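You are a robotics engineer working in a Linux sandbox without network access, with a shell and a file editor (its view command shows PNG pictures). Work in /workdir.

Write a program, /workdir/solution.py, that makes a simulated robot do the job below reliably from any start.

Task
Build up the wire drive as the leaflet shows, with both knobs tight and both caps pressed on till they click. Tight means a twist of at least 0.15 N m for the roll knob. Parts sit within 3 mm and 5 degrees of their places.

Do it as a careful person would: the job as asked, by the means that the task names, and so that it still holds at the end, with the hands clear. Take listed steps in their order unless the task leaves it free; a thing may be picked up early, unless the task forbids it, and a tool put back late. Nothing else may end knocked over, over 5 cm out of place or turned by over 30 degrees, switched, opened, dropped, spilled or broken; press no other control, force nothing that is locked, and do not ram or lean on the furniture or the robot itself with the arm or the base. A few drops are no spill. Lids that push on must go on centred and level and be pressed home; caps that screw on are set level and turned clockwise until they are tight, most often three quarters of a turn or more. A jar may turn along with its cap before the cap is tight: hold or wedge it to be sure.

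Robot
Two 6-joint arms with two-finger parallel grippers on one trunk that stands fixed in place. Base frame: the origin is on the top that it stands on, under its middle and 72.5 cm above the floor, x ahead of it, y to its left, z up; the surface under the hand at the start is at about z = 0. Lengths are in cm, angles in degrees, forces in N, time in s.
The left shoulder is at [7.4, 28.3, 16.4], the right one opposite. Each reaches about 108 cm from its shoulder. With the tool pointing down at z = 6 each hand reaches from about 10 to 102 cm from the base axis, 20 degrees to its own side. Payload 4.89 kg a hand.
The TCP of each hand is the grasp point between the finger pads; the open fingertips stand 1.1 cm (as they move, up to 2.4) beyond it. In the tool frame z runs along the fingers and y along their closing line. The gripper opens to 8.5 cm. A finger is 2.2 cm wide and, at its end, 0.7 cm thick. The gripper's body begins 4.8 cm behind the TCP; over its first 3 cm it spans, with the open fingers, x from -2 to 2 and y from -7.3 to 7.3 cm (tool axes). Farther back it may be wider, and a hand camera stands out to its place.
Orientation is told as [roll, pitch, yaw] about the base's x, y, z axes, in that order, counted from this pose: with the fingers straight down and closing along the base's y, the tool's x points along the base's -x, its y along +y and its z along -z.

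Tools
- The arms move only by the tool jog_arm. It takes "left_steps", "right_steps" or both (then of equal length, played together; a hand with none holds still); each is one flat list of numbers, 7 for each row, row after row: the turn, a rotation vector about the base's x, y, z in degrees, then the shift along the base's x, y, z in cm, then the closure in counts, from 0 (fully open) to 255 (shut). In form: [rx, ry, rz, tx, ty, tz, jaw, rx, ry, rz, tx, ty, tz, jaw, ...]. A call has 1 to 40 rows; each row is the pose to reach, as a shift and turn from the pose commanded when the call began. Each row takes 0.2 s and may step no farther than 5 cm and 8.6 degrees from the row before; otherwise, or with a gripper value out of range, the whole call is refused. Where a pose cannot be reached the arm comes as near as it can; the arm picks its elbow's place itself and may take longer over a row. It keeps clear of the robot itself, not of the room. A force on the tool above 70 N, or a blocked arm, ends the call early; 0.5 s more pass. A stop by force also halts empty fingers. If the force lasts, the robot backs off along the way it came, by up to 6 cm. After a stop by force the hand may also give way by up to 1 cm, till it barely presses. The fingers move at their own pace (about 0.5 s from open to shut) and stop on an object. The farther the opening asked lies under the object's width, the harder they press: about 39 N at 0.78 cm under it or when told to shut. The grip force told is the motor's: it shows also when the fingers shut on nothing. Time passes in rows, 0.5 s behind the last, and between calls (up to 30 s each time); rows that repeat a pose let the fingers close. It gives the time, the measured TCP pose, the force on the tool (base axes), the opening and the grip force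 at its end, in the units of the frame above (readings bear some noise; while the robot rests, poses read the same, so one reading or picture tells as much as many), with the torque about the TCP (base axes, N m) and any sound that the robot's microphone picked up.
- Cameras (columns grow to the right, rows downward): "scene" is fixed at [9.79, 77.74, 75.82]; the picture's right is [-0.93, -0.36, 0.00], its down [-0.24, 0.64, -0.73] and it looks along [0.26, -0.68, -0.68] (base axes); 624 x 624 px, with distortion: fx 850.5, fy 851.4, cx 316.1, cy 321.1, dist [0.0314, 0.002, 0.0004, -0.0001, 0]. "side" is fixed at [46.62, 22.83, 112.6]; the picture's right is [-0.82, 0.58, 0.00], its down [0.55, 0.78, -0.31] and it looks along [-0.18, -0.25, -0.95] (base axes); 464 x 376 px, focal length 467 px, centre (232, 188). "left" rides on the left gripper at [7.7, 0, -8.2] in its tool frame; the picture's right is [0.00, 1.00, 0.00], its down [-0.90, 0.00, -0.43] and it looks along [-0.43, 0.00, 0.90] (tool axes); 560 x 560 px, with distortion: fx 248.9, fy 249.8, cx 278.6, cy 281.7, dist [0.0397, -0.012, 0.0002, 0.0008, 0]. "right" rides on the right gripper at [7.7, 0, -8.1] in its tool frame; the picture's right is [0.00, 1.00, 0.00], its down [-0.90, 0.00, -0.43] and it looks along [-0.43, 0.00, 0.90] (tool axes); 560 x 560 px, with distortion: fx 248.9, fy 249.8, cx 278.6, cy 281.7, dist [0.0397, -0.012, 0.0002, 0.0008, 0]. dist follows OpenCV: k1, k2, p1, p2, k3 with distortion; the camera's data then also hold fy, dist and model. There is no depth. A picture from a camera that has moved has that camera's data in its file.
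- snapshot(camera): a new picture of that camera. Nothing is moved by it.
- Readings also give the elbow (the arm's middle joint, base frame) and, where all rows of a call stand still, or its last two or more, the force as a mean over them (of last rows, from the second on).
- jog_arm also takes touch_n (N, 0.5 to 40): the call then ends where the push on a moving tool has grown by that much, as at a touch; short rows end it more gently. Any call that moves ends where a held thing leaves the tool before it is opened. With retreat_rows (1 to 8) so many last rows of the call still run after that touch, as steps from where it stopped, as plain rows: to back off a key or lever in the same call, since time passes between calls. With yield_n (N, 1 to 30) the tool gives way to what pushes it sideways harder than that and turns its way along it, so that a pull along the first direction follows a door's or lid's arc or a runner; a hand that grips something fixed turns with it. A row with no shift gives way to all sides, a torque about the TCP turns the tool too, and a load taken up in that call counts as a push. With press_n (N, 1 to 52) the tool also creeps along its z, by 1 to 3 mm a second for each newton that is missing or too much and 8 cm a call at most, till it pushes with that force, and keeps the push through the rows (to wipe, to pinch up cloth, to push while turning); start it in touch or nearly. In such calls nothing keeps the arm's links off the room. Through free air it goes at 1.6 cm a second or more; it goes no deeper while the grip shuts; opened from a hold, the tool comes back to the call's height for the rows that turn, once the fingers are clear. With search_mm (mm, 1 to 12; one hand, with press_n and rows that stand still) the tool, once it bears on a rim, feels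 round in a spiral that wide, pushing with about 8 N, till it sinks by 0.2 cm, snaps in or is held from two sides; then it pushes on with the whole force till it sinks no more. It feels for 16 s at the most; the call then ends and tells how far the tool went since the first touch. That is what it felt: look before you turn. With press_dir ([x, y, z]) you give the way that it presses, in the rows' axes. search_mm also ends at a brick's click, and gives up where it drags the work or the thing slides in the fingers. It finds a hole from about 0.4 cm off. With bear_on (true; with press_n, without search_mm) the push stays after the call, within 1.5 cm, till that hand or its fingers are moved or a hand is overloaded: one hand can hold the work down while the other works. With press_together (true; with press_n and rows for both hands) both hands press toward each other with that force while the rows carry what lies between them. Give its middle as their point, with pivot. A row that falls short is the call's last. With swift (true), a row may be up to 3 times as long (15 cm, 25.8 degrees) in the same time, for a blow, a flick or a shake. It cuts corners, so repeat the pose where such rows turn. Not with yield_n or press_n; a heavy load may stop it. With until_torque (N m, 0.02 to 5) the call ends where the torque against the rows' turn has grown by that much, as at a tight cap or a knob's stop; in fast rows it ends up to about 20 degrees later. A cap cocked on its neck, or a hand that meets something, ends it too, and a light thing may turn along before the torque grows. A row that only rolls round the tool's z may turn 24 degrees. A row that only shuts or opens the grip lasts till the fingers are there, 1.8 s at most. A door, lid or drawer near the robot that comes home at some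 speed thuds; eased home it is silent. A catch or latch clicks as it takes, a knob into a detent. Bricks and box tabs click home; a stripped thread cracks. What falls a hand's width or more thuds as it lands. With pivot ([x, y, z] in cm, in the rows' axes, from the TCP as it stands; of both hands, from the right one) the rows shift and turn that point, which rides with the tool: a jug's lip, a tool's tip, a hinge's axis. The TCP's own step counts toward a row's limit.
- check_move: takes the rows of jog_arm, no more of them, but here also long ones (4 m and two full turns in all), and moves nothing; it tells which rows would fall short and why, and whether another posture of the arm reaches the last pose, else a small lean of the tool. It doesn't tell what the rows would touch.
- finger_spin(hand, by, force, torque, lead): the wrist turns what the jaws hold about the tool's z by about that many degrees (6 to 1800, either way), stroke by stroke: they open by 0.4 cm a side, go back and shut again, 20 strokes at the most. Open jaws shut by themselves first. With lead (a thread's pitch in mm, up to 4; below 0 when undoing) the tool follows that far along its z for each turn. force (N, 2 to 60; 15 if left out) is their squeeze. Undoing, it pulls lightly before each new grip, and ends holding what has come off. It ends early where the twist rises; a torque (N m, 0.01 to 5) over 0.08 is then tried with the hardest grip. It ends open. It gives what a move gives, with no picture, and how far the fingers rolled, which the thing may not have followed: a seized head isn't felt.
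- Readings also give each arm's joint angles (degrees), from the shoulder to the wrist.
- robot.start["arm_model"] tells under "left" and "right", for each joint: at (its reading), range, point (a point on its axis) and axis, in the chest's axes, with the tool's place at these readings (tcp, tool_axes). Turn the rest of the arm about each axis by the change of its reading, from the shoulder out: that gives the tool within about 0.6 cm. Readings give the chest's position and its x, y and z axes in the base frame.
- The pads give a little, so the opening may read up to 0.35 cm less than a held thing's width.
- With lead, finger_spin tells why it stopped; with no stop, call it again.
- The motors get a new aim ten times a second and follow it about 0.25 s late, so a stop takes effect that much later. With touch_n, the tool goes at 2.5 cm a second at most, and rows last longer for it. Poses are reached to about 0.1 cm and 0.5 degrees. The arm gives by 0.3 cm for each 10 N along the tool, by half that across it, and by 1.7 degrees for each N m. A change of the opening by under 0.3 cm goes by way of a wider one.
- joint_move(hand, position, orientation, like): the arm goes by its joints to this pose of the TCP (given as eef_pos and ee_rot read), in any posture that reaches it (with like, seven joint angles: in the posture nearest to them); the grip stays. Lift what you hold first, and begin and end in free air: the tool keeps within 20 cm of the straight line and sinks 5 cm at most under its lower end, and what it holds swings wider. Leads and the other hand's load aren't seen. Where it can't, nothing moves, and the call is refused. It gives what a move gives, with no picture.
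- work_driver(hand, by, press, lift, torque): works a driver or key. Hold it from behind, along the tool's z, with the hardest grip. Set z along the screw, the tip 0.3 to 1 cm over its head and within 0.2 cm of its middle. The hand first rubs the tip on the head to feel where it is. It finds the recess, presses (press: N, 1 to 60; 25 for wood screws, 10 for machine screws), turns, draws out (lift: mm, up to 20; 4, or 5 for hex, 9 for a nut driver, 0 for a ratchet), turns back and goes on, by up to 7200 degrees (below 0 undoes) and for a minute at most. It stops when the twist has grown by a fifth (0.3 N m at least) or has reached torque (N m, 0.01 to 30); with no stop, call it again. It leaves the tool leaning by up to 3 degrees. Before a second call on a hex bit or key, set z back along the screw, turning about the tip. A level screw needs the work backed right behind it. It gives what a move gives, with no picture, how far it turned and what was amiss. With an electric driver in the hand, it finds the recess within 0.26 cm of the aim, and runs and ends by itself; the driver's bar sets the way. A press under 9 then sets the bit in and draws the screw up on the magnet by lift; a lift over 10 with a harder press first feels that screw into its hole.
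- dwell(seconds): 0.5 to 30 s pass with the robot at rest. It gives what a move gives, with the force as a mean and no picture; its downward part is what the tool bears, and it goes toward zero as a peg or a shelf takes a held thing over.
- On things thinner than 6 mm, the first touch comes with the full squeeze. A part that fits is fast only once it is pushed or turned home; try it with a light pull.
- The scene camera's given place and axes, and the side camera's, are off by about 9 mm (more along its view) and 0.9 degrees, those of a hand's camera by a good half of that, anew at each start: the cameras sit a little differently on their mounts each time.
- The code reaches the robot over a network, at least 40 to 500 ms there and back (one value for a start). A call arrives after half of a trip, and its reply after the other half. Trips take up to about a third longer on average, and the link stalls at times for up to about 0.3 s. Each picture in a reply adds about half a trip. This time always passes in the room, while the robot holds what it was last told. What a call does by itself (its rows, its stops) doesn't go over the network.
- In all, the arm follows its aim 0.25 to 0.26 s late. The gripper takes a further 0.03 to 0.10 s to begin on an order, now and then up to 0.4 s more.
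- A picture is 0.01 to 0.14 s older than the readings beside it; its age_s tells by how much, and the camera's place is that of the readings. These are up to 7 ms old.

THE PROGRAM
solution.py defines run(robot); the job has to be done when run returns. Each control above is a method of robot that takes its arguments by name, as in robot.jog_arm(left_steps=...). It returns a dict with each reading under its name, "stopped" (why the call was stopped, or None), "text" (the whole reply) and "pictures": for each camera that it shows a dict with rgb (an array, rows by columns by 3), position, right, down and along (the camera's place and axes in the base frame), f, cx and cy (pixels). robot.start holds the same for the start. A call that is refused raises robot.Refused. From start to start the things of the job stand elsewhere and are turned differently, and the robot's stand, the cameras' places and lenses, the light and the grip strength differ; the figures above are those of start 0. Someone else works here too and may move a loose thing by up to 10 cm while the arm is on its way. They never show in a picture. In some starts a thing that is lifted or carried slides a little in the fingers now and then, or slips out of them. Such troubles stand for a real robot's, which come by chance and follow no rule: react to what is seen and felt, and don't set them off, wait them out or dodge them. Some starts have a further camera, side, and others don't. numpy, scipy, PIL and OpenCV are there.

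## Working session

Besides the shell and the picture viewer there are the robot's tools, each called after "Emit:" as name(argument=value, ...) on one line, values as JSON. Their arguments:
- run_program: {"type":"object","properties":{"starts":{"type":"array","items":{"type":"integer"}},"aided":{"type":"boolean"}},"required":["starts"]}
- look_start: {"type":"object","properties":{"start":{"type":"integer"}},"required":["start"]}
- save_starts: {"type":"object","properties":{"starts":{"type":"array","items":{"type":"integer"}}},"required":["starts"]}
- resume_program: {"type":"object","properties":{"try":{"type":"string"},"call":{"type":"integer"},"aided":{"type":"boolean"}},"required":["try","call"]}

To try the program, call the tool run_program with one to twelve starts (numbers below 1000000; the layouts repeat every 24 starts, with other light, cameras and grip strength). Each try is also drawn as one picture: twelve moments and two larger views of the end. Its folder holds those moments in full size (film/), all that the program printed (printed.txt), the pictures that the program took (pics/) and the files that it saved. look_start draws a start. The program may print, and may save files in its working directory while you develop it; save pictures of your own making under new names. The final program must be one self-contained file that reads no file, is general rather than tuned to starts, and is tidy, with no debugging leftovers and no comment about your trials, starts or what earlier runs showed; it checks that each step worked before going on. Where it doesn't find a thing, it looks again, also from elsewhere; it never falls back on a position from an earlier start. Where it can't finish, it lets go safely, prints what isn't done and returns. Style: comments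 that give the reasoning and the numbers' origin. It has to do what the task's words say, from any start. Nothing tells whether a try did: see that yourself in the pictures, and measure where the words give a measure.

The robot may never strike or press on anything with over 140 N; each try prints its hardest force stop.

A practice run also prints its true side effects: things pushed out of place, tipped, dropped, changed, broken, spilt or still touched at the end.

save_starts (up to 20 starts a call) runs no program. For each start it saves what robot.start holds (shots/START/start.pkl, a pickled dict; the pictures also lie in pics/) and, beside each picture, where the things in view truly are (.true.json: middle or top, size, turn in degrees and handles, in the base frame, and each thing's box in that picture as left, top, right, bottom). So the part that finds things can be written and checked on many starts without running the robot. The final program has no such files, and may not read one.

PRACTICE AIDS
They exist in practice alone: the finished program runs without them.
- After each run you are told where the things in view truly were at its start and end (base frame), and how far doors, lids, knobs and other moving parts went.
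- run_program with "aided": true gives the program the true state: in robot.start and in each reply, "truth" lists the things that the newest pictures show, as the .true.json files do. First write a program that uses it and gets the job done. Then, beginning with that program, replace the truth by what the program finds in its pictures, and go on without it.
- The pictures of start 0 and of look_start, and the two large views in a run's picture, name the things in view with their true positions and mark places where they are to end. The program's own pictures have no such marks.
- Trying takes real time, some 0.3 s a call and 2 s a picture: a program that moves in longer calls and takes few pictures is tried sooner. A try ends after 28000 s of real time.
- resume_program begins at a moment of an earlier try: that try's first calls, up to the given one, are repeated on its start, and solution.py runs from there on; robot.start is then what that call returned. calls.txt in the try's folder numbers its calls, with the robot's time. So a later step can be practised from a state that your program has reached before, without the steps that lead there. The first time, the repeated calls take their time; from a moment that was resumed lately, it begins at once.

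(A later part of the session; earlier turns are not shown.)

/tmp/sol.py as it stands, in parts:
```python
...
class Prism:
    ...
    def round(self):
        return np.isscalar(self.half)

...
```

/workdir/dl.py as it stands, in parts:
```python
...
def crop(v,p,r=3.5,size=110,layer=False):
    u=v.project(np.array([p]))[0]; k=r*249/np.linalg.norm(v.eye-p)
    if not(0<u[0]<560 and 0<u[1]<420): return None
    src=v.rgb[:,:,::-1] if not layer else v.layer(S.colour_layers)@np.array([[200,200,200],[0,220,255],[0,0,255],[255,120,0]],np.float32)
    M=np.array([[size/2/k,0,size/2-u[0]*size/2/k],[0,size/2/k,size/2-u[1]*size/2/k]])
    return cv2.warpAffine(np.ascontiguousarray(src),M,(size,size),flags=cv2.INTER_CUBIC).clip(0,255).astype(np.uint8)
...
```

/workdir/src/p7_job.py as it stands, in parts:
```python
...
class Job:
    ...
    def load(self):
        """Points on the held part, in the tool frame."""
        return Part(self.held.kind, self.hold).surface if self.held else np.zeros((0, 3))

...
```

```bash
cd /workdir && cat src/p4_find.py src/p6_stray.py
```

```text
# ---------------------------------------------------------------------------- finding things

def hues(rgb):
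    """Greenness and warmth as log ratios, which shadows leave nearly unchanged."""
    red, green, blue = np.log(cv2.GaussianBlur(rgb, (0, 0), 0.6) + 6).transpose(2, 0, 1)
    return green - (red + blue) / 2, red - blue


def bench_hue(views):
    """The bench's hue in one camera: the commonest greenish one in its overview pictures."""
    greenness, warmth = np.concatenate([np.array(hues(view.rgb[:view.size * 3 // 5])).reshape(2, -1) for view in views], 1)
    keep = (greenness > 0.08) & (abs(warmth) < 0.5)
    for _ in range(3):
        hue = np.median(greenness[keep]), np.median(warmth[keep])
        keep = (abs(greenness - hue[0]) < 0.05) & (abs(warmth - hue[1]) < 0.1)
    return hue


COLOURS = ['grey', 'yellow', 'red', 'blue']


def colour_layers(view):
    """For each pixel, how surely it is grey, yellow, red or blue; the bench is none of them.

    Counted from the bench's hue, grey things (steel, black, paper) lie 0.1 to 0.17 lower in
    greenness and red ones 0.4 lower; yellow and blue ones lie over 0.6 away in warmth.
    """
    greenness, warmth = hues(view.rgb)
    greenness, warmth = greenness - view.arm.bench_hue[0], warmth - view.arm.bench_hue[1]

    def over(value, limit, softness):
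        return np.clip((value - limit) / softness + 0.5, 0, 1)

    warm, blue = over(warmth, 0.3, 0.2), over(-warmth, 0.3, 0.2)
    red = warm * over(-greenness, 0.22, 0.1)
    grey = over(-greenness, 0.065, 0.04)
    # A black part's sides take on the bench's hue, but are under half as bright as it.
    bench, light = (1 - grey) * (1 - warm - blue), cv2.GaussianBlur(view.rgb[..., 1], (0, 0), 0.6)
    around = cv2.blur(bench * light, (61, 61)) / (cv2.blur(bench, (61, 61)) + 1e-3)
    grey = np.maximum(grey, over(-light / (around + 1), -0.5, 0.15)) * (1 - warm - blue)
    return np.dstack([grey, warm - red, red, blue]).astype(np.float32)


class TopView:
    """A grid over the bench, onto which pictures are laid as if they showed one level."""

    def __init__(self, low, high, cell):
        self.cell = cell
        self.points = np.stack(np.meshgrid(*[np.arange(a, b, cell) for a, b in zip(low, high)], indexing='ij'), -1)

    def colours(self, view, z):
        """The colour layers at this level, and where the view shows it at all."""
        pixels = view.project(np.dstack([self.points, np.full(self.points.shape[:2], z)]))
        shown = sample(1 - view.layer(finger_mask) - view.hidden, pixels) > 0.99
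        return sample(view.layer(colour_layers), pixels), shown

    def section(self, views, z):
        """Where something may stand at this level: no view sees the bench through there.

        Things that only hide a spot from one side drop out. Also returns the mean colours.
        """
        filled, total, count = 1.0, 0.0, 0
        for view in views:
            colours, shown = self.colours(view, z)
            filled = np.minimum(filled, np.where(shown, colours.sum(2), 1))
            total, count = total + colours * shown[..., None], count + shown
        return filled, total / np.maximum(count, 1)[..., None]

    def best_match(self, image, pattern, size, yaws):
        """The place and yaw at which a pattern, a function of (x, y), agrees best with the image."""
        reach = int(size / self.cell)
        offsets = np.stack(np.meshgrid(*[np.arange(-reach, reach + 1) * self.cell] * 2, indexing='ij'), -1)
        best = (-np.inf,)
        for yaw in yaws:
            kernel = pattern(*(offsets @ turn('z', yaw)[:2, :2]).transpose(2, 0, 1)).astype(np.float32)
            score = cv2.filter2D(image.astype(np.float32), -1, kernel, borderType=cv2.BORDER_CONSTANT)
            cell = np.unravel_index(score.argmax(), score.shape)
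            best = max(best, (score[cell] / kernel.clip(0).sum(), *self.points[cell], yaw))
        return best


def slab(half, border):
    """A pattern that asks for a filled rectangle with nothing round it."""
    def pattern(x, y):
        distance = outside(abs(x) - half[0], abs(y) - half[1])
        return np.where(distance < 0, 1.0, np.where(distance < border, -1.0, 0.0))
    return pattern


# What the arms can reach of the bench, with the wall behind it.
WORKSPACE = (-8, -66), (80, 66)


def calibrate(pose, views):
    """Fits the fixture's pose and the cameras' mounts together. Returns the pose and its support."""
    arms = list({view.arm.name: view.arm for view in views}.values())
    spread = (1, 1, 0, 0, 0, 3)
    pose, _ = fit(FIXTURE[:1], pose, views, spread, (16, 10, 6, 4, 3), colours=['grey'], calibrate=arms)
    return fit(FIXTURE, pose, views, spread, (3, 2, 1.5, 1.5), calibrate=arms)


def find_fixture(views):
    """The fixture is the grey slab of the plate's size that stands free at the plate's height."""
    top = TopView(*WORKSPACE, 0.4)
    filled, colours = top.section(views, PLATE_TOP)
    score, x, y, yaw = top.best_match(filled * colours[..., 0], slab(FIXTURE[0].half, 3), 17, range(-90, 90, 3))
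    if score < 0.4:
        return None
    # The plate looks the same half a turn round; its posts and pins do not.
    arms = list({view.arm.name: view.arm for view in views}.values())
    pose, _ = fit(FIXTURE[:1], upright(x, y, 0, yaw), views, (1, 1, 0, 0, 0, 3), (9, 6, 4, 3), colours=['grey'], calibrate=arms)
    fits = [fit(FIXTURE, pose @ upright(0, 0, 0, half_turn), views, (0.3, 0.3, 0, 0, 0, 1), (2, 2)) for half_turn in (0, 180)]
    return max(fits, key=lambda result: result[1])[0]


# The wall, and the strip before it on which the bench's blue uprights stand.
WALL = [Prism(10, 0, (10, 150), 0, 150, 'none'), Prism(0, 0, (4.5, 150), 0, 0.5, 'none')]
# The leaflet is a sheet of 42 x 31 that leans back; x runs up the sheet.
LEAFLET = [Prism(15.5, 0, (15.5, 21.0), -20, 0, 'none')]
LEAFLET_LEAN = frame(np.zeros(3), turn('y', -62.3))


def find_surroundings(views):
    """The wall and the leaflet, as (shape, pose) pairs."""
    top = TopView(*WORKSPACE, 0.5)
    filled, _ = top.section(views, 0.2)
    bench = top.points[cv2.erode((filled < 0.3).astype(np.uint8), np.ones((3, 3))) > 0]
    # The wall is the line that the most bench touches, with no bench behind it.
    lines = []
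    for yaw in np.arange(-30, 30.1, 0.5):
        depth = bench @ turn('z', yaw)[:2, 0]
        limit = np.percentile(depth, 99.9)
        lines.append((np.sum(depth > limit - 2), limit + 0.5, yaw))
    _, limit, yaw = max(lines)
    wall = upright(0, 0, 0, yaw) @ frame([limit, 0, 0])
    found = [(WALL, wall)]

    def front_edge(x, y):
        distance = outside(-x, abs(y) - LEAFLET[0].half[1])
        return np.where(distance < 0, 1.0, -1.0) * (abs(distance) < 2) * (x < 12)

    filled *= apply(inverse(wall), np.dstack([top.points, filled * 0]))[..., 0] < -0.5
    score, x, y, yaw = top.best_match(filled, front_edge, 27, np.arange(-60, 60.1, 1.5))
    if score > 0.5:
        sheet, spread = [replace(LEAFLET[0], foot=-0.1, shows='all')], (1.5, 1.5, 0, 0, 0, 3)
        pose, _ = fit(sheet, upright(x, y, 0, yaw) @ LEAFLET_LEAN, views, spread, (14, 10, 6, 4), colours=['grey'])
        found.append((LEAFLET, fit(sheet, pose, views, spread, (3, 2))[0]))
    return found


def bare_spots(views):
    """Points of a 2 cm grid round which the pictures show 4 cm of bare bench."""
    top = TopView(*WORKSPACE, 0.5)
    bare = cv2.erode((top.section(views, 0.2)[0] < 0.3).astype(np.uint8), np.ones((17, 17)), borderValue=0)
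    return top.points[::4, ::4][bare[::4, ::4] > 0]


@dataclass(eq=False)
class Part:
    kind: Kind
    pose: np.ndarray
    support: float = 1.0    # the share of its edges that the pictures bore out
    fallen: 'Part' = None   # the fallen part for which it only stands in
    close_looks: int = 0

    @property
    def body(self):
        return self.kind.shape, self.pose

    @property
    def surface(self):
        return apply(self.pose, np.vstack([prism.surface() for prism in self.kind.shape]))

    @property
    def lowest(self):
        return self.surface[:, 2].min()


def hole_contrast(kind, pose, views):
    """How strongly the pictures change across the rims of a part's holes, at just this pose."""
    strengths = []
    for view in views:
        edges = outline(view, [prism for prism in kind.shape if prism.shows == 'rim'], pose)
        if len(edges):
            across = 0.06 * np.cross(pose[:3, 2], edges[:, 1])
            inner, outer = [sample(view.layer(contrast_image), view.project(edges[:, 0] + way)) for way in (across, -across)]
            strengths.append(np.sqrt(np.linalg.norm(outer - inner, axis=1)))
    return np.concatenate(strengths).mean() if strengths else 0.0


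def squared(pose, views):
    """A drive roll's pose, turned about its axis till its square hole runs as it does in the pictures.

    The direction of each slope on its face counts fourfold, so that the hole's four sides add up.
    From close by, that is good to 0.6 degrees.
    """
    face, total = TopView((-0.9, -0.9), (0.9, 0.9), 0.02).points, 0
    points = apply(pose, np.dstack([face, np.full(face.shape[:2], DRIVE_ROLL.height)]))
    for view in views:
        image = cv2.GaussianBlur(sample(view.layer(contrast_image), view.project(points), cv2.INTER_CUBIC), (0, 0), 1.5)
        along, across = np.gradient(image, axis=(0, 1))
        twofold = ((along + 1j * across) ** 2).sum(2)[np.linalg.norm(face, axis=2) < 0.85]     # the corners lie at 0.74
        total += np.sum(abs(twofold) ** 0.75 * np.exp(2j * np.angle(twofold)))
    return pose @ upright(0, 0, 0, np.angle(total, deg=True) / 4)


def coloured_body(kind):
    """What shows of a part by its colour: of steel only the top, as its sides mirror the bench."""
    body = kind.shape[0]
    return replace(body, foot=body.top - 0.1) if kind in (SPACER, DRIVE_ROLL) else body


def locate(kind, pose, views):
    """Finds a part that stands near this pose.

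    A guide's outline tells little of its yaw, and a pressure arm's long sides fit anywhere along
    them, so these two are tried from several starts.
    """
    starts = {GUIDE: [upright(0, 0, 0, yaw) for yaw in range(0, 180, 20)],
              LEVER: [upright(x, 0, 0, 0) for x in (0, -1.2, -0.6, 0.6, 1.2)]}.get(kind, [np.eye(4)])
    return max((fit_standing(kind, pose @ start, views) for start in starts), key=lambda part: part.support)


def fit_standing(kind, pose, views, slack=0.5):
    """Fits a part that stands on the bench within about `slack` of this pose."""
    pixels_per_cm = views[0].focal[0] / min(np.linalg.norm(view.eye - pose[:3, 3]) for view in views)
    spread = (slack, slack, 0, 0, 0, 20 * (kind.symmetry > 90))
    pose, _ = fit([coloured_body(kind)], pose, views, spread, np.geomspace(slack * pixels_per_cm + 2, 4, 3), COLOURS)
    if kind is DRIVE_ROLL:      # its outline gives its place, and its hole the yaw
        pose = squared(fit(kind.shape[:1], pose, views, spread, (2, 1.5))[0], views)
    return Part(kind, *fit(kind.shape, pose, views, spread, (2, 1.5, 1.5)))


def colour_share(part, views):
    """How much of the part's body has its colour, over all views that show the place."""
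    body = part.kind.shape[0]
    ring = apply(part.pose, 0.8 * body.contour(0.5)[0] + 0.8 * body.top * UP)
    coloured = shown = 0.0
    for view in views:
        free = sample(1 - view.layer(finger_mask) - view.hidden, view.project(ring)) > 0.5
        coloured += free @ sample(view.layer(colour_layers), view.project(ring))[:, COLOURS.index(part.kind.colour)]
        shown += free.sum()
    return coloured / max(shown, 1)


def shows_at(part, views):
    """Whether the pictures show the part at its pose.

    Where a part sits, over 0.4 of its edge points lie on edges, and on an empty seat fewer, but
    for a guide's pocket, which only the colour tells from the guide.
    """
    pose, support = fit(part.kind.shape, part.pose, views, (0.12, 0.12, 0, 0, 0, 1.5), (3.5, 2.5, 2, 1.5))
    return support > 0.4 and colour_share(part, views) > 0.4 and difference(pose, part.pose)[0] < 0.4


def clearest_views(middle, radius, views):
    """The three nearest views that show bench all round this spot, so that nothing hides it."""
    angles = np.radians(range(0, 360, 10))
    ring = middle + (radius + 1.0) * np.c_[np.cos(angles), np.sin(angles), 0 * angles]
    rated = []
    for view in views:
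        pixels = view.project(np.vstack([middle, ring]))
        shown = sample(1 - view.layer(finger_mask) - view.hidden, pixels) > 0.5
        bench = shown & (sample(view.layer(colour_layers), pixels).sum(1) < 0.5)
        slant = view.eye - middle
        if shown[0] and bench[1:].mean() > 0.4:
            rated.append((bench[1:].mean() ** 2 * slant[2] / (slant @ slant), view))
    rated.sort(key=lambda entry: -entry[0])
    return [view for rating, view in rated[:3] if rating > 0.5 * rated[0][0]]


def identify(view, blob, views):
    """The standing part that best explains a blob of one view, judged by all views."""
    pixels = np.argwhere(blob)[:, ::-1]
    amounts = view.layer(colour_layers)[blob].sum(0)
    shares = dict(zip(COLOURS, amounts / amounts.sum()))
    trials = []
    for kind in KINDS:
        body = coloured_body(kind)
        level = (body.foot + body.top) / 2
        (x, y), sides, yaw = cv2.minAreaRect(view.on_level(pixels, level)[:, :2].astype(np.float32))
        yaw += 90 * (sides[1] > sides[0])
        # Brass that mirrors a lamp looks white. A slantwise look lengthens a part by its height.
        share = shares[kind.colour] + 0.5 * shares['grey'] * (kind is GUIDE)
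        size = 2 * np.max(body.half)
        if share < 0.3 or not 0.6 * size < max(sides) < 1.2 * size + 1.5 * body.top:
            continue
        clear = clearest_views(np.array([x, y, level]), size / 2, views) or [view]
        turns = (0, 180) if kind.symmetry == 360 else (0,)
        parts = [locate(kind, upright(x, y, 0, yaw + extra), clear) for extra in turns]
        trials.append(max(parts, key=lambda part: hole_contrast(kind, part.pose, clear) if kind is GUARD else part.support))
    return max(trials, key=lambda part: part.support, default=None)


def find_parts(views, fixed):
    """The loose parts that stand on the bench; `fixed` lists the (shape, pose) of all else.

    A part is a patch of its own amid the bench's green in at least one view.
    """
    parts = []
    for view in views:
        view.hidden = body_mask(view, fixed)
    for view in views:
        unexplained = view.layer(finger_mask) + view.hidden + body_mask(view, [part.body for part in parts]) == 0
        patches = (view.layer(colour_layers).sum(2) > 0.5) & unexplained
        count, labels, stats, middles = cv2.connectedComponentsWithStats(patches.astype(np.uint8))
        for k in range(1, count):
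            spot = view.on_level(middles[k], 1.0)[0]
            ray = view.eye - spot
            area = stats[k, cv2.CC_STAT_AREA] * (ray @ view.pose[:3, 2] / view.focal[0]) ** 2
            if 1.5 < area < 350 and np.hypot(*ray[:2]) < 1.3 * ray[2] and gap_between(spot[None], fixed) > 0.5:
                part = identify(view, labels == k, views)
                if part and part.support > 0.55 and colour_share(part, views) > 0.5:
                    if gap_between(part.pose[None, :3, 3], fixed + [other.body for other in parts]) > 0.5:
                        parts.append(part)
    return parts


# ---------------------------------------------------------------------------- parts that have fallen

def odd_spots(kind, views, z):
    """Places over the bench where the kind's colour shows at this level, hidden masks apart; the likeliest first."""
    top = TopView(*WORKSPACE, 0.4)
    # The floor beside the bench and the arms' base plates behind x = 0 have such colours too.
    bare = cv2.erode((top.section(views, 0.2)[0] < 0.3).astype(np.uint8), np.ones((5, 5))) * (top.points[..., 0] > 0)
    bench = cv2.fillConvexPoly(np.zeros_like(bare), cv2.convexHull(np.argwhere(bare)[:, ::-1]), 1)
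    # Nearly all views must show something there, but metal may mirror a lamp in half of them.
    colours = top.section(views, z)[1]
    score = bench * colours.sum(2) ** 5 * np.sqrt(colours[..., COLOURS.index(kind.colour)])
    score = cv2.blur(score, (int(kind.radius / 0.4),) * 2)
    while score.max() > 0.25:
        spot = top.points[np.unravel_index(score.argmax(), score.shape)]
        score[np.linalg.norm(top.points - spot, axis=2) < max(kind.radius, 4)] = 0
        yield np.r_[spot, z]


def attitudes_of(kind, step=22.5):
    """Rotations some `step` degrees apart, without those in which the outline repeats."""
    for tilt in np.arange(0, 91 if kind.reversible else 181, step):
        for bearing in np.linspace(0, 360, max(round(360 / step * np.sin(np.radians(tilt))), 1), endpoint=False):
            for spin in np.arange(0, kind.symmetry or 1, step):
                yield turn('z', bearing) @ turn('y', tilt) @ turn('z', spin)


def edge_maps(view, colour, slack):
    """Eight images, one under the other, of where an edge runs in each direction within `slack` pixels."""
    image = view.layer(contrast_image) if colour == 'grey' else 30 * view.layer(colour_layers) * (np.array(COLOURS) == colour)
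    down, right = np.gradient(cv2.GaussianBlur(image, (0, 0), 1.0), axis=(0, 1))
    slopes = [np.linalg.norm(right * np.cos(a) + down * np.sin(a), axis=2) for a in np.radians(np.arange(0, 180, 22.5))]
    free, window = view.layer(finger_mask) + view.hidden == 0, np.ones((2 * int(slack) + 1,) * 2, np.uint8)
    return np.vstack([cv2.dilate(np.clip((slopes[k - 4] - 2 * slopes[k]) / 3, 0, 1) * free, window) for k in range(8)])


def rough_poses(kind, spot, floor, views):
    """Slides the outline of each attitude through a grid round the spot; lists the poses, the best first."""
    cell = 0.16 * kind.radius       # about what the rim moves in half a step between attitudes
    steps = np.arange(-1, 1.01, cell / max(3.2, 0.6 * kind.radius)) * max(3.2, 0.6 * kind.radius)
    grid = np.stack(np.meshgrid(steps, steps, steps[abs(steps) < 0.7 * steps[-1]]), -1).reshape(-1, len(steps), 3)
    starts = [frame(spot, rotation) @ frame(-kind.shape[0].top / 2 * UP) for rotation in attitudes_of(kind)]
    hits, counts = np.zeros((len(starts), *grid.shape[:2]), np.float32), np.ones(len(starts))
    window = np.stack(np.meshgrid(*[np.arange(-24, 25)] * 2), -1)
    for view in views:
        stride = cell * view.focal[0] / np.linalg.norm(view.eye - spot)
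        maps = edge_maps(view, kind.colour, 0.8 * stride)
        shifts = (view.project(spot + grid) - view.project(spot)) / stride + 24
        for k, pose in enumerate(starts):
            edges = shape_edges(kind.shape if kind.reversible else kind.shape[:1], pose, view.eye)
            edges = (edges if kind.colour == 'grey' else edges[edges[:, 2].any(1)])[::2]
            pixels = view.project(edges[:, 0])
            run = view.project(edges[:, 0] + 0.01 * edges[:, 1]) - pixels
            pixels[:, 1] += view.size * (np.round(np.arctan2(run[:, 1], run[:, 0]) * 8 / np.pi) % 8)
            response = sample(maps, pixels[:, None] + stride * window.reshape(-1, 2), cv2.INTER_NEAREST).sum(0)
            hits[k] += sample(response.reshape(window.shape[:2]), shifts)
            counts[k] += len(edges)
    grid, lowest = grid.reshape(-1, 3), np.array([Part(kind, pose).lowest for pose in starts])
    hits = hits.reshape(len(starts), -1) / counts[:, None] * (lowest[:, None] + grid[:, 2] > floor - 1.3 * cell)
    return [frame(grid[hits[k].argmax()]) @ starts[k] for k in np.argsort(-hits.max(1))]


def fit_fallen(kind, pose, floor, views):
    """Fits a part with all six freedoms. It counts for less if it is mostly hidden, or sunk into the floor."""
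    slack = 0.25 * kind.radius
    pixels, spread = slack * views[0].focal[0] / np.linalg.norm(views[0].eye - pose[:3, 3]), (slack,) * 3 + (15,) * 3
    if kind.colour != 'grey':
        pose, _ = fit(kind.shape[:1], pose, views, spread, np.geomspace(pixels + 4, 4, 3), [kind.colour])
    pose, support = fit(kind.shape, pose, views, spread, (5, 4, 3, 2, 1.5))
    shown = sum(len(outline(view, kind.shape, pose)) for view in views)
    whole = sum(len(shape_edges(kind.shape, pose, view.eye)) for view in views)
    sunk = max(floor - Part(kind, pose).lowest - 0.15, 0)
    return Part(kind, pose, support * min(shown / whole / 0.5, 1) * np.exp(-sunk / slack))


# The holes that tell a guide's or a cap's ends apart: the mouth, the way that it faces, and how far
# beside it (along y) the surface is whole.
MOUTHS = {GUIDE: [((0.98 * side, 0, 1.4), (side, 0, 0), 0.4) for side in (1, -1)], CAP: [((0, 0, 0), (0, 0, -1), 0.62)]}


def right_end_up(part, views):
    """Of a pose and the same end for end: the one whose holes lie where it is dark, or else the more upright."""
    def merit(pose):
        darkness, weights = 0.0, 0.3
        for (mouth, outward, beside), view in product(MOUTHS.get(part.kind, []), views):
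            points = apply(pose, np.add(mouth, [(0, 0, 0), (0, beside, 0), (0, -beside, 0)]))
            sight = view.eye - points[0]
            weight = max(pose[:3, :3] @ outward @ sight / np.linalg.norm(sight) - 0.3, 0)
            light = sample(view.rgb, view.project(points)).sum(1) + 1
            darkness, weights = darkness + weight * (1 - light[0] / light[1:].min()), weights + weight
        return darkness / weights + 0.04 * pose[2, 2]

    if not part.kind.reversible:
        return part
    return replace(part, pose=max(part.pose, part.pose @ frame(part.kind.height * UP, turn('x', 180)), key=merit))


def search(kind, spot, views):
    """The best match for a part that lies within some 3 cm of the spot, in any attitude."""
    views = [view for view in views if sample(1 - view.layer(finger_mask), view.project([spot]))[0] > 0]
    if not views:
        return Part(kind, frame(spot), 0.0)
    floor = PLATE_TOP * (spot[2] > PLATE_TOP)
    poses = rough_poses(kind, spot, floor, views)
    count = int(np.sqrt(len(poses)) / 2) + 3        # the best few are refined, and some upright ones in any case
    poses = poses[:count] + [pose for pose in poses[count:] if tilt_of(pose) < 1][:4]
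    parts = [fit_fallen(kind, pose, floor, views) for pose in poses]
    # An axle or a handle fits less well than a bare underside, which must not win for that alone.
    return right_end_up(max(parts, key=lambda part: part.support + 0.06 * part.pose[2, 2] * (kind.symmetry == 360)), views)


def stand_ins(part):
    """Upright parts that stand in for a fallen one in planning: one for each way to close on it level."""
    ways = [(apply(part.pose, prism.surface()), turn('z', spin)[:, 1], 0.1 if prism.round else 0.72)
            for prism in part.kind.shape if prism.shows != 'rim' for spin in range(0, 180, 5 if prism.round else 90)]
    floor = max(part.lowest, 0)
    for points, way, slope in ways + [(part.surface, UP, 0.5)]:
        across, middle = part.pose[:3, :3] @ way, (points.min(0) + points.max(0)) / 2
        pose = upright(*middle[:2], 0, np.degrees(np.arctan2(-across[0], across[1])))
        width = np.ptp(points @ pose[:3, 1])
        if abs(across[2]) < slope and width < OPEN - 1.2:
            # The fingertips reach past its middle, so that they hold a curved side too.
            heights = {max(middle[2] - depth, floor + 0.2) for depth in (0.1, 0.5, 0.9)}
            grips = [Grip(width, tips, (0, 180), exact=False) for tips in heights]
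            shape = [Prism(0, 0, width / 2, floor, points[:, 2].max())]
            yield Part(replace(part.kind, shape=shape, grips=grips), pose, fallen=part)


def upright_lean(hold):
    """The lean of the hand at which a part, held so, would stand upright."""
    return np.degrees(np.arctan2(hold[0, 2], -hold[2, 2]))


def rescue_merit(grasp):
    """A grasp of a fallen part must miss the rest of it. A deep one is better, and one that can right it.

    A change of the hand's lean rights a part that is held across its own z, but not one held by its ends.
    """
    part, tool = grasp.part.fallen, grasp.tool
    if distance_to(*part.body, apply(tool, hand_points(round(grasp.grip.width + PLAY, 1)))).min() < 0.05:
        return None
    hold = inverse(tool) @ part.pose
    short = upright_lean(hold) - np.clip(upright_lean(hold), *LEAN_RANGE) if abs(hold[1, 2]) < 0.5 else 150
    return grasp.merit - 0.02 * abs(short) - 0.8 * (grasp.grip.tips - part.lowest)
```

```bash
cd /workdir && cat src/p5_plan.py; ls runs/055_start1057/pics | awk -F_ '{print $1}' | uniq | tr '\n' ' '
```

```text
# ---------------------------------------------------------------------------- room for the hand

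# From the robot's arm model: the wrist's middle lies 24.2 behind the TCP, 13.3 beside the plane
# of the upper arm and forearm, and 10 from the axis of the forearm's end. Its housings are 6 in radius.
WRIST_BACK, WRIST_ASIDE, WRIST_AHEAD, WRIST_RADIUS = 24.2, 13.3, 10.0, 6.0
TWIST_LIMIT = 165       # the last joint ends at 175
TRAVEL_HEIGHT = 16.5    # what is held then clears the fixture's highest pins by 1.5


@lru_cache(maxsize=None)
def hand_points(gap):
    """Points on the hand's surface in the tool frame, closest together at the fingertips."""
    profile = finger_profile(gap)[::-1]
    points = []
    for z in np.r_[profile[-1, 0] - np.arange(0, 3, 0.4), np.arange(-1.5, -8, -0.9)]:
        half, inner, outer = [np.interp(z, profile[:, 0], column) for column in profile[:, 1:].T]
        points += [(x, side * y, z) for side in (1, -1) for x in np.linspace(-half, half, 7)
                   for y in np.linspace(inner, outer, 3 if z > -3 else 7)]
    # The palm and flange are some 4.6 in radius; the camera is a 4.5 cube behind its lens.
    # Their undersides are filled in closely enough for no pin of the fixture to pass between the points.
    rings = [(radius, -8) for radius in np.arange(2.6, 4.7, 0.5)] + [(4.6, z) for z in np.arange(-9.5, -22, -2)]
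    points += [(radius * np.cos(a), radius * np.sin(a), z) for radius, z in rings for a in np.radians(range(0, 360, 9))]
    cube = [(x, y, z) for z, count in ((0.5, 8), (-1, 4), (-2.5, 4), (-4, 4))
            for x, y in product(np.linspace(-2.3, 2.3, count), repeat=2)]
    return np.vstack([points, apply(CAMERA_MOUNT, cube)])


def gaps(points, obstacles):
    """How far each point is from the obstacles, each of which is taken to reach down to the bench."""
    return np.min([distance_to(shape, pose, points, endless=True) for shape, pose in obstacles], 0)


def gap_between(points, obstacles):
    return gaps(points, obstacles).min()


def lean_of(pose):
    return np.degrees(np.arcsin(np.clip(pose[2, 0], -1, 1)))


def arm_heading(arm, pose):
    """Which way the arm's plane points when the tool is at this pose."""
    wrist = apply(pose, [0, 0, -WRIST_BACK])[:2] - arm.base
    aside = np.arcsin(min(WRIST_ASIDE / np.hypot(*wrist), 1.0))
    return np.degrees(np.arctan2(wrist[1], wrist[0]) + arm.side * aside)


def twist_of(arm, pose):
    """About the last joint's angle at this pose."""
    return wrap(yaw_of(pose) - arm_heading(arm, pose))


def wrist_room(arm, pose, obstacles):
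    """How far the wrist and the forearm's end stay from the tall ones among the obstacles."""
    tall = [(shape, where) for shape, where in obstacles if shape is WALL or shape is LEAFLET or shape is FIXTURE]
    ahead, across, _ = turn('z', arm_heading(arm, pose)).T
    back, middle = np.cross(across, pose[:3, 2]), apply(pose, [0, 0, -WRIST_BACK])
    second = middle + WRIST_AHEAD * back / np.linalg.norm(back)
    forearm = [second + arm.side * WRIST_ASIDE * across - length * ahead for length in (0, 8, 16)]
    return gap_between(np.array([middle, second] + forearm), tall) - WRIST_RADIUS if tall else np.inf


def hand_room(tool, gap, obstacles):
    return gap_between(apply(tool, hand_points(round(gap, 1))), obstacles)


def in_sight(tool, point, obstacles):
    """Whether the hand's camera has a free line of sight to this point."""
    return gap_between(np.linspace(point, apply(tool, CAMERA_MOUNT[:3, 3]), 15), obstacles) > 0.5


def drawn_back(pose, height):
    """The pose drawn back along the fingers till it is at least this high."""
    return pose @ frame([0, 0, min((height - pose[2, 3]) / pose[2, 2], 0)])


def swing(arm, first, last, turning):
    """A way from one high pose to another, round the arm's own base.

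    Going round keeps the hand out of the ring near the base that it cannot reach. The twist goes
    straight from one value to the other, so the last joint never passes its end; `turning`
    gives the part of the way (from, to) in which it does so.
    """
    ends = []
    for pose, near in ((first, arm.twist), (last, 0)):
        x, y = pose[:2, 3] - arm.base
        twist = near + wrap(twist_of(arm, pose) - near)
        ends.append(np.array([np.hypot(x, y), np.arctan2(y, x), pose[2, 3], twist, lean_of(pose)]))
    change = ends[1] - ends[0]
    count = int(np.ceil(max(difference(first, last)[0] / 6, abs(change[3]) / 25 / np.ptp(turning), 2)))
    way = [first]
    for k in range(1, count):
        radius, bearing, z = (ends[0] + change * k / count)[:3]
        twist, lean = (ends[0] + change * np.interp(k / count, turning, (0, 1)))[3:]
        x, y = arm.base + radius * np.array([np.cos(bearing), np.sin(bearing)])
        yaw = twist + np.degrees(bearing)
        for _ in range(4):      # a leaning tool's yaw moves its wrist, and so the arm's heading
            yaw = twist + arm_heading(arm, tool_pose(x, y, z, yaw, lean))
        way.append(tool_pose(x, y, z, yaw, lean))
    return way + [last]


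def clear_ways(arm, goal, obstacles, load=np.zeros((0, 3)), lowest=TRAVEL_HEIGHT):
    """Ways up, across and down to the goal on which hand, wrist and load (points in the tool frame) touch nothing."""
    points = np.vstack([hand_points(round(arm.gap, 1))[::2], load])

    def room(pose):
        return [gap_between(apply(pose, points), obstacles), wrist_room(arm, pose, obstacles)]

    def free(way, ends):
        """It keeps 1.2 off, tried every 1.5 so that no pin is passed over. If an end is closer, it may stay as close."""
        needed = np.min([[1.4, 1.4]] + [room(end) for end in ends], 0) - 0.2
        return all(np.all(room(pose) > needed) for leg in zip(way, way[1:]) for pose in between(*leg, 1.5))

    def exits(pose, height):
        """A leaning hand leaves along its fingers or straight up."""
        ways = [drawn_back(pose, height), lifted(pose, max(height - pose[2, 3], 0))]
        ways = ways[:1] if difference(*ways)[0] < 2 else ways
        return [end for end in ways if free([pose, end], [pose])]

    for height in sorted({lowest, TRAVEL_HEIGHT, 24, 33}):
        for turning, first, last in product([(0, 1), (0.5, 1), (0, 0.5)], exits(arm.aim, height), exits(goal, height)):
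            way = swing(arm, first, last, turning)
            if free(way, [first, last] if height >= TRAVEL_HEIGHT else []):     # a low way gets no such leave
                yield way + [goal]


# ---------------------------------------------------------------------------- choosing a grasp

HOVER = 3.5         # this far over a grasp the fingertips clear the tallest loose part (3.0)
LEAN_RANGE = -30, 60    # beyond these leans the camera or the palm would touch the bench
PLAY = 0.6          # the least by which the fingers open wider than a part
# The least lean toward its own base with which a hand gets down so near to that base, by check_move.
REACH_RADIUS, REACH_LEAN = (13, 15, 19, 25, 25.5), (50, 35, 20, 20, 0)


@dataclass(eq=False)
class Grasp:
    arm: Arm
    part: Part
    grip: Grip
    yaw: float          # of the hand, in the part's frame
    lean: float = 0.0   # in the plane of the pads
    cant: float = 0.0   # across it: this tips the part a little as the pads close on it
    aside: float = 0.0  # how far beside the pads' middle the part is taken
    room: float = 0.0   # round the hand
    merit: float = 0.0

    @property
    def kind(self):
        return (self.part.fallen or self.part).kind

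    @property
    def tips(self):
        """The fingertips' height; of a canted hand, the lower finger stays 0.15 over the bench."""
        return max(self.grip.tips, 0.15 + (self.grip.width / 2 + 1.0) * abs(np.sin(np.radians(self.cant))))

    @property
    def back(self):
        """How far from the pads' middle the part is taken. They are 2.2 wide: leaning, their low corners take it."""
        return 0.83 * np.clip(self.lean / 30, -1, 1) + self.aside

    @property
    def rise(self):
        """How far over those corners the fingertips pass the part's axis."""
        return (1.1 * np.sign(self.lean) - self.back) * np.sin(np.radians(self.lean))

    @property
    def top(self):
        """The part's height where it is taken."""
        return max(prism.top for prism in self.part.kind.shape if abs(prism.x - self.grip.along) < np.max(prism.half))

    @property
    def cover(self):
        """How much of the part's side the higher finger covers."""
        return self.top - self.tips - abs(self.rise) - self.grip.width / 2 * abs(np.sin(np.radians(self.cant)))

    @property
    def hold(self):
        """The part's pose in the tool frame."""
        tips = tool_pose(self.grip.along, 0, self.tips + self.rise, self.yaw, self.lean)
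        return inverse(tips @ frame([self.back, 0, -tip_length(self.grip.width)]))

    @property
    def canted(self):
        """The part's pose, turned by the cant about the middle of what the pads cover."""
        pivot = upright(self.grip.along, 0, (self.tips + self.top) / 2, self.yaw)
        return self.part.pose @ pivot @ frame(np.zeros(3), turn('x', self.cant)) @ inverse(pivot)

    @property
    def tool(self):
        return self.canted @ inverse(self.hold)

    @property
    def hover(self):
        return self.canted @ frame(HOVER * UP) @ inverse(self.hold)


def suits(arm, tool):
    """A first guess at whether the arm gets to this pose; check_move has the last word."""
    x, y = tool[:2, 3] - arm.base
    least = np.interp(np.hypot(x, y), REACH_RADIUS, REACH_LEAN)
    outward = abs(wrap(yaw_of(tool) - np.degrees(np.arctan2(y, x)))) < 50
    at_other_base = np.linalg.norm(tool[:2, 3] - arm.base * [1, -1]) < 28
    return abs(twist_of(arm, tool)) < TWIST_LIMIT and not at_other_base and (
        least == 0 or outward and lean_of(tool) > least - 8)


# Attitudes as (lean, cant, aside), from the one that is fit for seating to those for tight corners.
UPRIGHT = [(0, 0, 0)]
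LEANING = [(lean, 0, 0) for lean in (-25, 0, 20, 35, 50, 60)]
CANTED = [(lean, cant, aside) for lean in (0, 20, 45) for cant in (-20, -12, -5, 0, 5, 12, 20) for aside in (-0.6, 0, 0.6)]


def grasps(arms, part, obstacles, grips, attitudes):
    """All grasps of a part that leave the hand room, each with its merit."""
    for grip in grips:
        for yaw, attitude in product(grip.yaws, attitudes):
            grasp = Grasp(None, part, grip, yaw, *attitude)
            if grasp.cover < 0.3 or abs(grasp.back) > 1.0:      # the hand's place is only sure to 0.1
                continue
            tool = grasp.tool
            able = [arm for arm in arms if suits(arm, tool) and wrist_room(arm, tool, obstacles) > 0.5]
            room = hand_room(tool, grip.width + PLAY, obstacles) if able else 0
            if room > 0.15 and (not grasp.cant or hand_room(grasp.hover, grip.width + PLAY, obstacles) > 0.15):
                seen = in_sight(grasp.hover, apply(part.pose, [grip.along, 0, 1]), obstacles)
                merit = (min(room, 0.4) + 0.6 * min(room, 1.0) + min(grasp.cover, 0.5) + 0.6 * seen + 0.2 * grip.exact
                         + part.support - 0.006 * abs(grasp.lean) - 0.02 * abs(grasp.cant) - 0.4 * abs(grasp.aside))
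                for arm in able:
                    stretch = max(np.linalg.norm(tool[:2, 3] - arm.base), 35)
                    yield replace(grasp, arm=arm, room=room, merit=merit - 0.004 * stretch - 0.0005 * abs(twist_of(arm, tool)))


def seating(kind, seat, hold, yaw):
    """The tool pose that puts a held part on its seat, as near to this yaw as its symmetry allows."""
    extra = wrap(yaw - yaw_of(seat @ inverse(hold)))
    if kind.symmetry:
        extra -= wrap(extra, kind.symmetry)
    return seat @ upright(0, 0, 0, extra) @ inverse(hold)
000 006 009 013 016 022 026 029 033 037 040 044 047 054 057 061 064 070 079 084 090 098 103 109 117 122 130 136 139 142 145 151 154 157 161 164 167 171 174 180 183 186 189 196 213 220 225 230 233 237 240 245 248 251 255 258 261 264 267 273 276 279 282 289 292 295 298 303 306 310 313 316 319 322 325 331 334 337 352 369 385 388 391 394 399 402 405 408 412 415 418 423 426 429 433 448 474 477 480 483 488 491 494 497 500 504 507 510 515 518 521 524 530 533 536 539 545 548 551 554 557 560 563 566 571 575 578 581 587 590 593 596 601 604 607 610 613 616 619 622 628 631 634 652 668 695 700 715 718 724 727 730 733 739 742 745 748 751 754 757 762 765 768 771 787 812 815 818 821 827 830 833 836 839 842 845 848 853 856 859 862 868 871 874 877 882 885 888 891 894 898 901 904 909 912 915 918 
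```

```bash
cd /workdir && ls runs/055_start1057/pics | head -30 | tr '\n' ' '; python - <<'E'
import json,glob,cv2,numpy as np
from PIL import Image
R='runs/055_start1057/pics/'
out=[]
for f in sorted(glob.glob(R+'*.json')):
    d=json.load(open(f))
    if 'position' not in d: 
        print(f,list(d)); break
    p=np.array(d['position']);r=np.array(d['right']);dn=np.array(d['down']);a=np.array(d['along'])
    q=np.array([-1.7,-1.6,0.4])-p
    z=q@a
    if z<1: continue
    u=d['cx']+d['f']*(q@r)/z; v=d['cy']+d['f']*(q@dn)/z
    im=Image.open(f[:-5]+'.png')
    if 20<u<im.width-20 and 20<v<im.height-20:
        out.append((np.linalg.norm(q),f,u,v,p.round()))
out.sort(key=lambda t:t[0])
for o in out[:60]: print(round(o[0]),o[1][-16:],round(o[2]),round(o[3]),o[4])
E
```

```text
000_left.json 000_left.png 000_right.json 000_right.png 000_scene.json 000_scene.png 000_side.json 000_side.png 006_left.json 006_left.png 009_left.json 009_left.png 013_left.json 013_left.png 016_left.json 016_left.png 022_right.json 022_right.png 026_right.json 026_right.png 029_right.json 029_right.png 033_right.json 033_right.png 037_right.json 037_right.png 040_right.json 040_right.png 044_right.json 044_right.png 21 s/130_right.json 374 368 [  8. -13.  14.]
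26 cs/109_left.json 278 431 [20. -0. 15.]
44 s/267_right.json 268 45 [28. -0. 32.]
44 s/904_right.json 267 44 [28. -0. 33.]
44 cs/581_left.json 267 47 [28.  0. 33.]
44 s/566_right.json 268 46 [28. -0. 33.]
44 cs/189_left.json 267 49 [28.  0. 33.]
44 s/848_right.json 268 44 [28. -0. 33.]
44 cs/862_left.json 265 46 [28.  0. 33.]
44 cs/282_left.json 267 46 [28.  0. 33.]
44 s/047_right.json 266 45 [29.  0. 32.]
44 cs/918_left.json 265 47 [28.  0. 33.]
44 cs/524_left.json 266 45 [28.  0. 33.]
44 s/174_right.json 268 46 [28. -0. 33.]
44 s/510_right.json 267 47 [28. -0. 33.]
44 cs/064_left.json 264 48 [28.  0. 33.]
45 cs/634_left.json 419 84 [29. -2. 33.]
45 s/418_right.json 119 99 [29.  2. 32.]
45 s/622_right.json 420 86 [29. -2. 33.]
45 cs/337_left.json 418 88 [29. -2. 33.]
45 cs/771_left.json 118 101 [29.  2. 33.]
45 s/325_right.json 420 88 [29. -2. 33.]
45 s/757_right.json 121 100 [29.  2. 33.]
45 cs/433_left.json 121 102 [29.  2. 33.]
45 s/322_right.json 486 372 [35. -6. 25.]
45 s/619_right.json 484 373 [35. -6. 25.]
45 cs/423_left.json 90 386 [35.  6. 25.]
45 cs/762_left.json 89 385 [35.  6. 25.]
47 s/745_right.json 245 128 [ 21. -11.  40.]
47 s/405_right.json 247 129 [ 21. -11.  41.]
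47 s/029_right.json 350 141 [ 20. -13.  41.]
47 s/551_right.json 349 139 [ 21. -13.  40.]
47 s/833_right.json 350 141 [ 20. -13.  41.]
47 s/494_right.json 351 141 [ 21. -13.  41.]
47 s/157_right.json 350 143 [ 20. -13.  41.]
47 s/888_right.json 348 140 [ 21. -13.  41.]
48 s/251_right.json 350 142 [ 21. -13.  41.]
48 cs/593_left.json 295 119 [21. 11. 41.]
48 cs/295_left.json 296 119 [21. 11. 41.]
48 s/310_right.json 430 213 [ 21. -15.  41.]
48 s/607_right.json 431 212 [ 21. -15.  41.]
48 cs/237_left.json 188 142 [21. 13. 41.]
48 cs/874_left.json 187 140 [21. 13. 41.]
48 cs/480_left.json 188 142 [21. 13. 41.]
48 cs/818_left.json 188 142 [20. 13. 41.]
48 cs/536_left.json 187 142 [21. 13. 41.]
48 cs/142_left.json 187 142 [21. 13. 41.]
48 cs/013_left.json 188 142 [20. 13. 41.]
49 cs/730_left.json 113 221 [21. 15. 40.]
49 cs/391_left.json 112 224 [21. 15. 41.]
55 cs/715_left.json 331 490 [41. 31. 14.]
58 s/402_right.json 349 24 [ 25. -34.  41.]
58 s/742_right.json 348 27 [ 25. -34.  41.]
59 s/548_right.json 494 115 [ 25. -36.  40.]
59 s/026_right.json 495 114 [ 25. -36.  40.]
59 s/885_right.json 495 116 [ 25. -36.  41.]
59 s/830_right.json 494 113 [ 25. -36.  40.]
59 s/491_right.json 494 116 [ 25. -36.  41.]
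59 s/248_right.json 493 116 [ 25. -36.  41.]
59 s/154_right.json 494 116 [ 25. -36.  41.]
```

```bash
cd /workdir && python - <<'E'
import json,glob,cv2,numpy as np
from PIL import Image, ImageDraw
R='runs/055_start1057/pics/'
names=['047_right','109_left','130_right','267_right','325_right','251_right','237_left','000_scene']
W=Image.new('RGB',(1400,700))
for k,n in enumerate(names):
    d=json.load(open(R+n+'.json'))
    p=np.array(d['position']);r=np.array(d['right']);dn=np.array(d['down']);a=np.array(d['along'])
    q=np.array([-1.7,-1.6,0.4])-p
    z=q@a
    u=d['cx']+d['f']*(q@r)/z; v=d['cy']+d['f']*(q@dn)/z
    im=Image.open(R+n+'.png').convert('RGB')
    h=int(d['f']*13/z)
    c=im.crop((int(u-h),int(v-h),int(u+h),int(v+h))).resize((350,350),Image.LANCZOS)
    dr=ImageDraw.Draw(c); dr.ellipse((175-18,175-18,175+18,175+18),outline=(255,0,255)); dr.text((4,4),n,fill=(255,255,0))
    W.paste(c,(350*(k%4),350*(k//4)))
W.save('/tmp/m.png')
E
```

```text
(no output)
```

View /tmp/m.png

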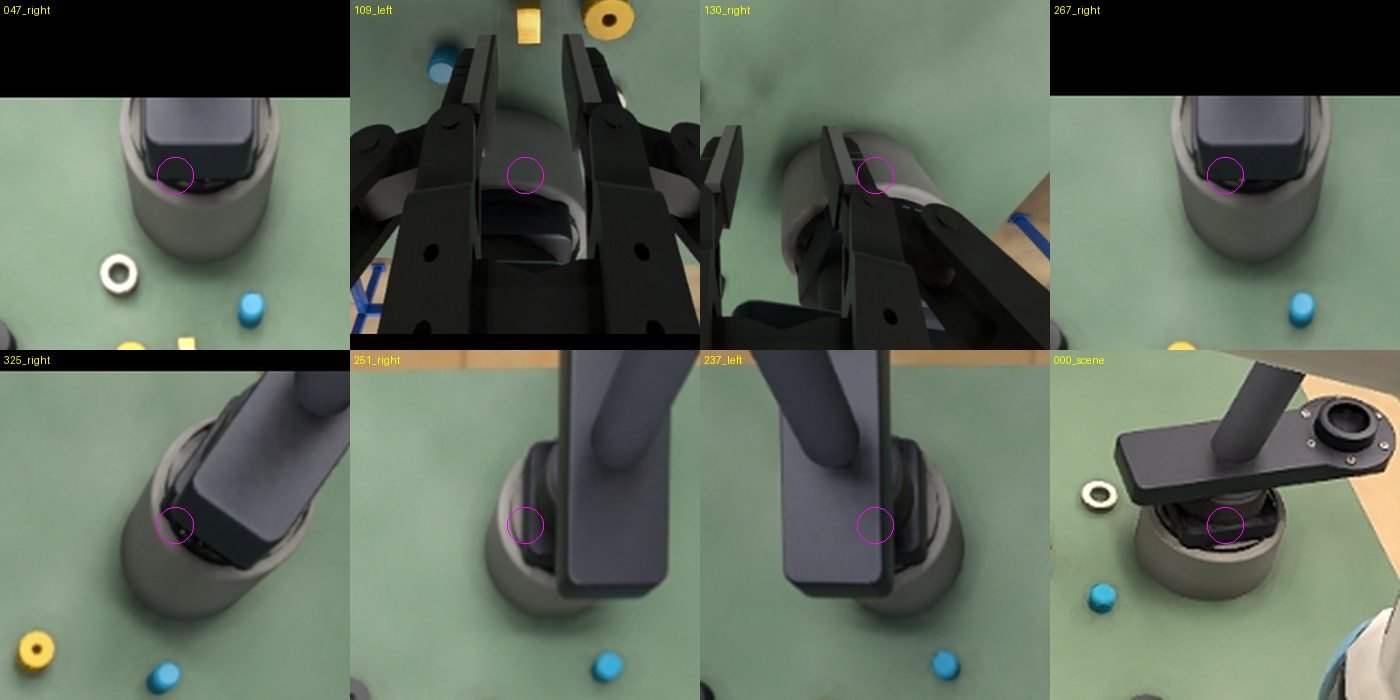

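```bash
cd /workdir && sed -n 105,135p runs/055_start1057/calls.txt | cut -c1-200; python - <<'E'
import json,glob,cv2,numpy as np
from PIL import Image, ImageDraw
R='runs/055_start1057/pics/'
names=[f[len(R):-5] for f in sorted(glob.glob(R+'*.json')) if 98<=int(f[len(R):len(R)+3])<=130]
print(names)
W=Image.new('RGB',(1400,470))
for k,n in enumerate(names[-4:]):
    d=json.load(open(R+n+'.json'))
    p=np.array(d['position']);r=np.array(d['right']);dn=np.array(d['down']);a=np.array(d['along'])
    q=np.array([6.2,-5.7,0.4])-p
    z=q@a
    u=d['cx']+d['f']*(q@r)/z; v=d['cy']+d['f']*(q@dn)/z
    im=Image.open(R+n+'.png').convert('RGB')
    dr=ImageDraw.Draw(im); dr.ellipse((u-25,v-25,u+25,v+25),outline=(255,0,255),width=2); 
    im=im.resize((350,350),Image.LANCZOS); ImageDraw.Draw(im).text((4,4),n+str(p.round()),fill=(255,255,0))
    W.paste(im,(350*k,0))
W.crop((0,0,1400,350)).save('/tmp/m.png')
E
```

```text
105 153.2 s check_move
106 153.4 s check_move
107 153.7 s check_move
108 160.1 s jog_arm
109 160.2 s snapshot
110 160.6 s check_move
111 167.0 s jog_arm
112 167.1 s check_move
113 169.7 s jog_arm
114 169.8 s snapshot
115 169.9 s check_move
116 172.1 s jog_arm
117 172.2 s snapshot
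118 172.4 s check_move
119 175.0 s jog_arm
120 175.1 s snapshot
121 175.2 s check_move
122 177.8 s jog_arm
123 177.9 s snapshot
124 178.2 s check_move
125 182.4 s jog_arm
126 182.5 s check_move
127 185.1 s jog_arm
128 185.2 s snapshot
129 185.4 s check_move
130 187.6 s jog_arm
131 187.6 s snapshot
132 187.8 s check_move
133 190.4 s jog_arm
134 190.5 s snapshot
135 190.7 s check_move
['098_left', '103_left', '109_left', '117_left', '122_left', '130_right']
```

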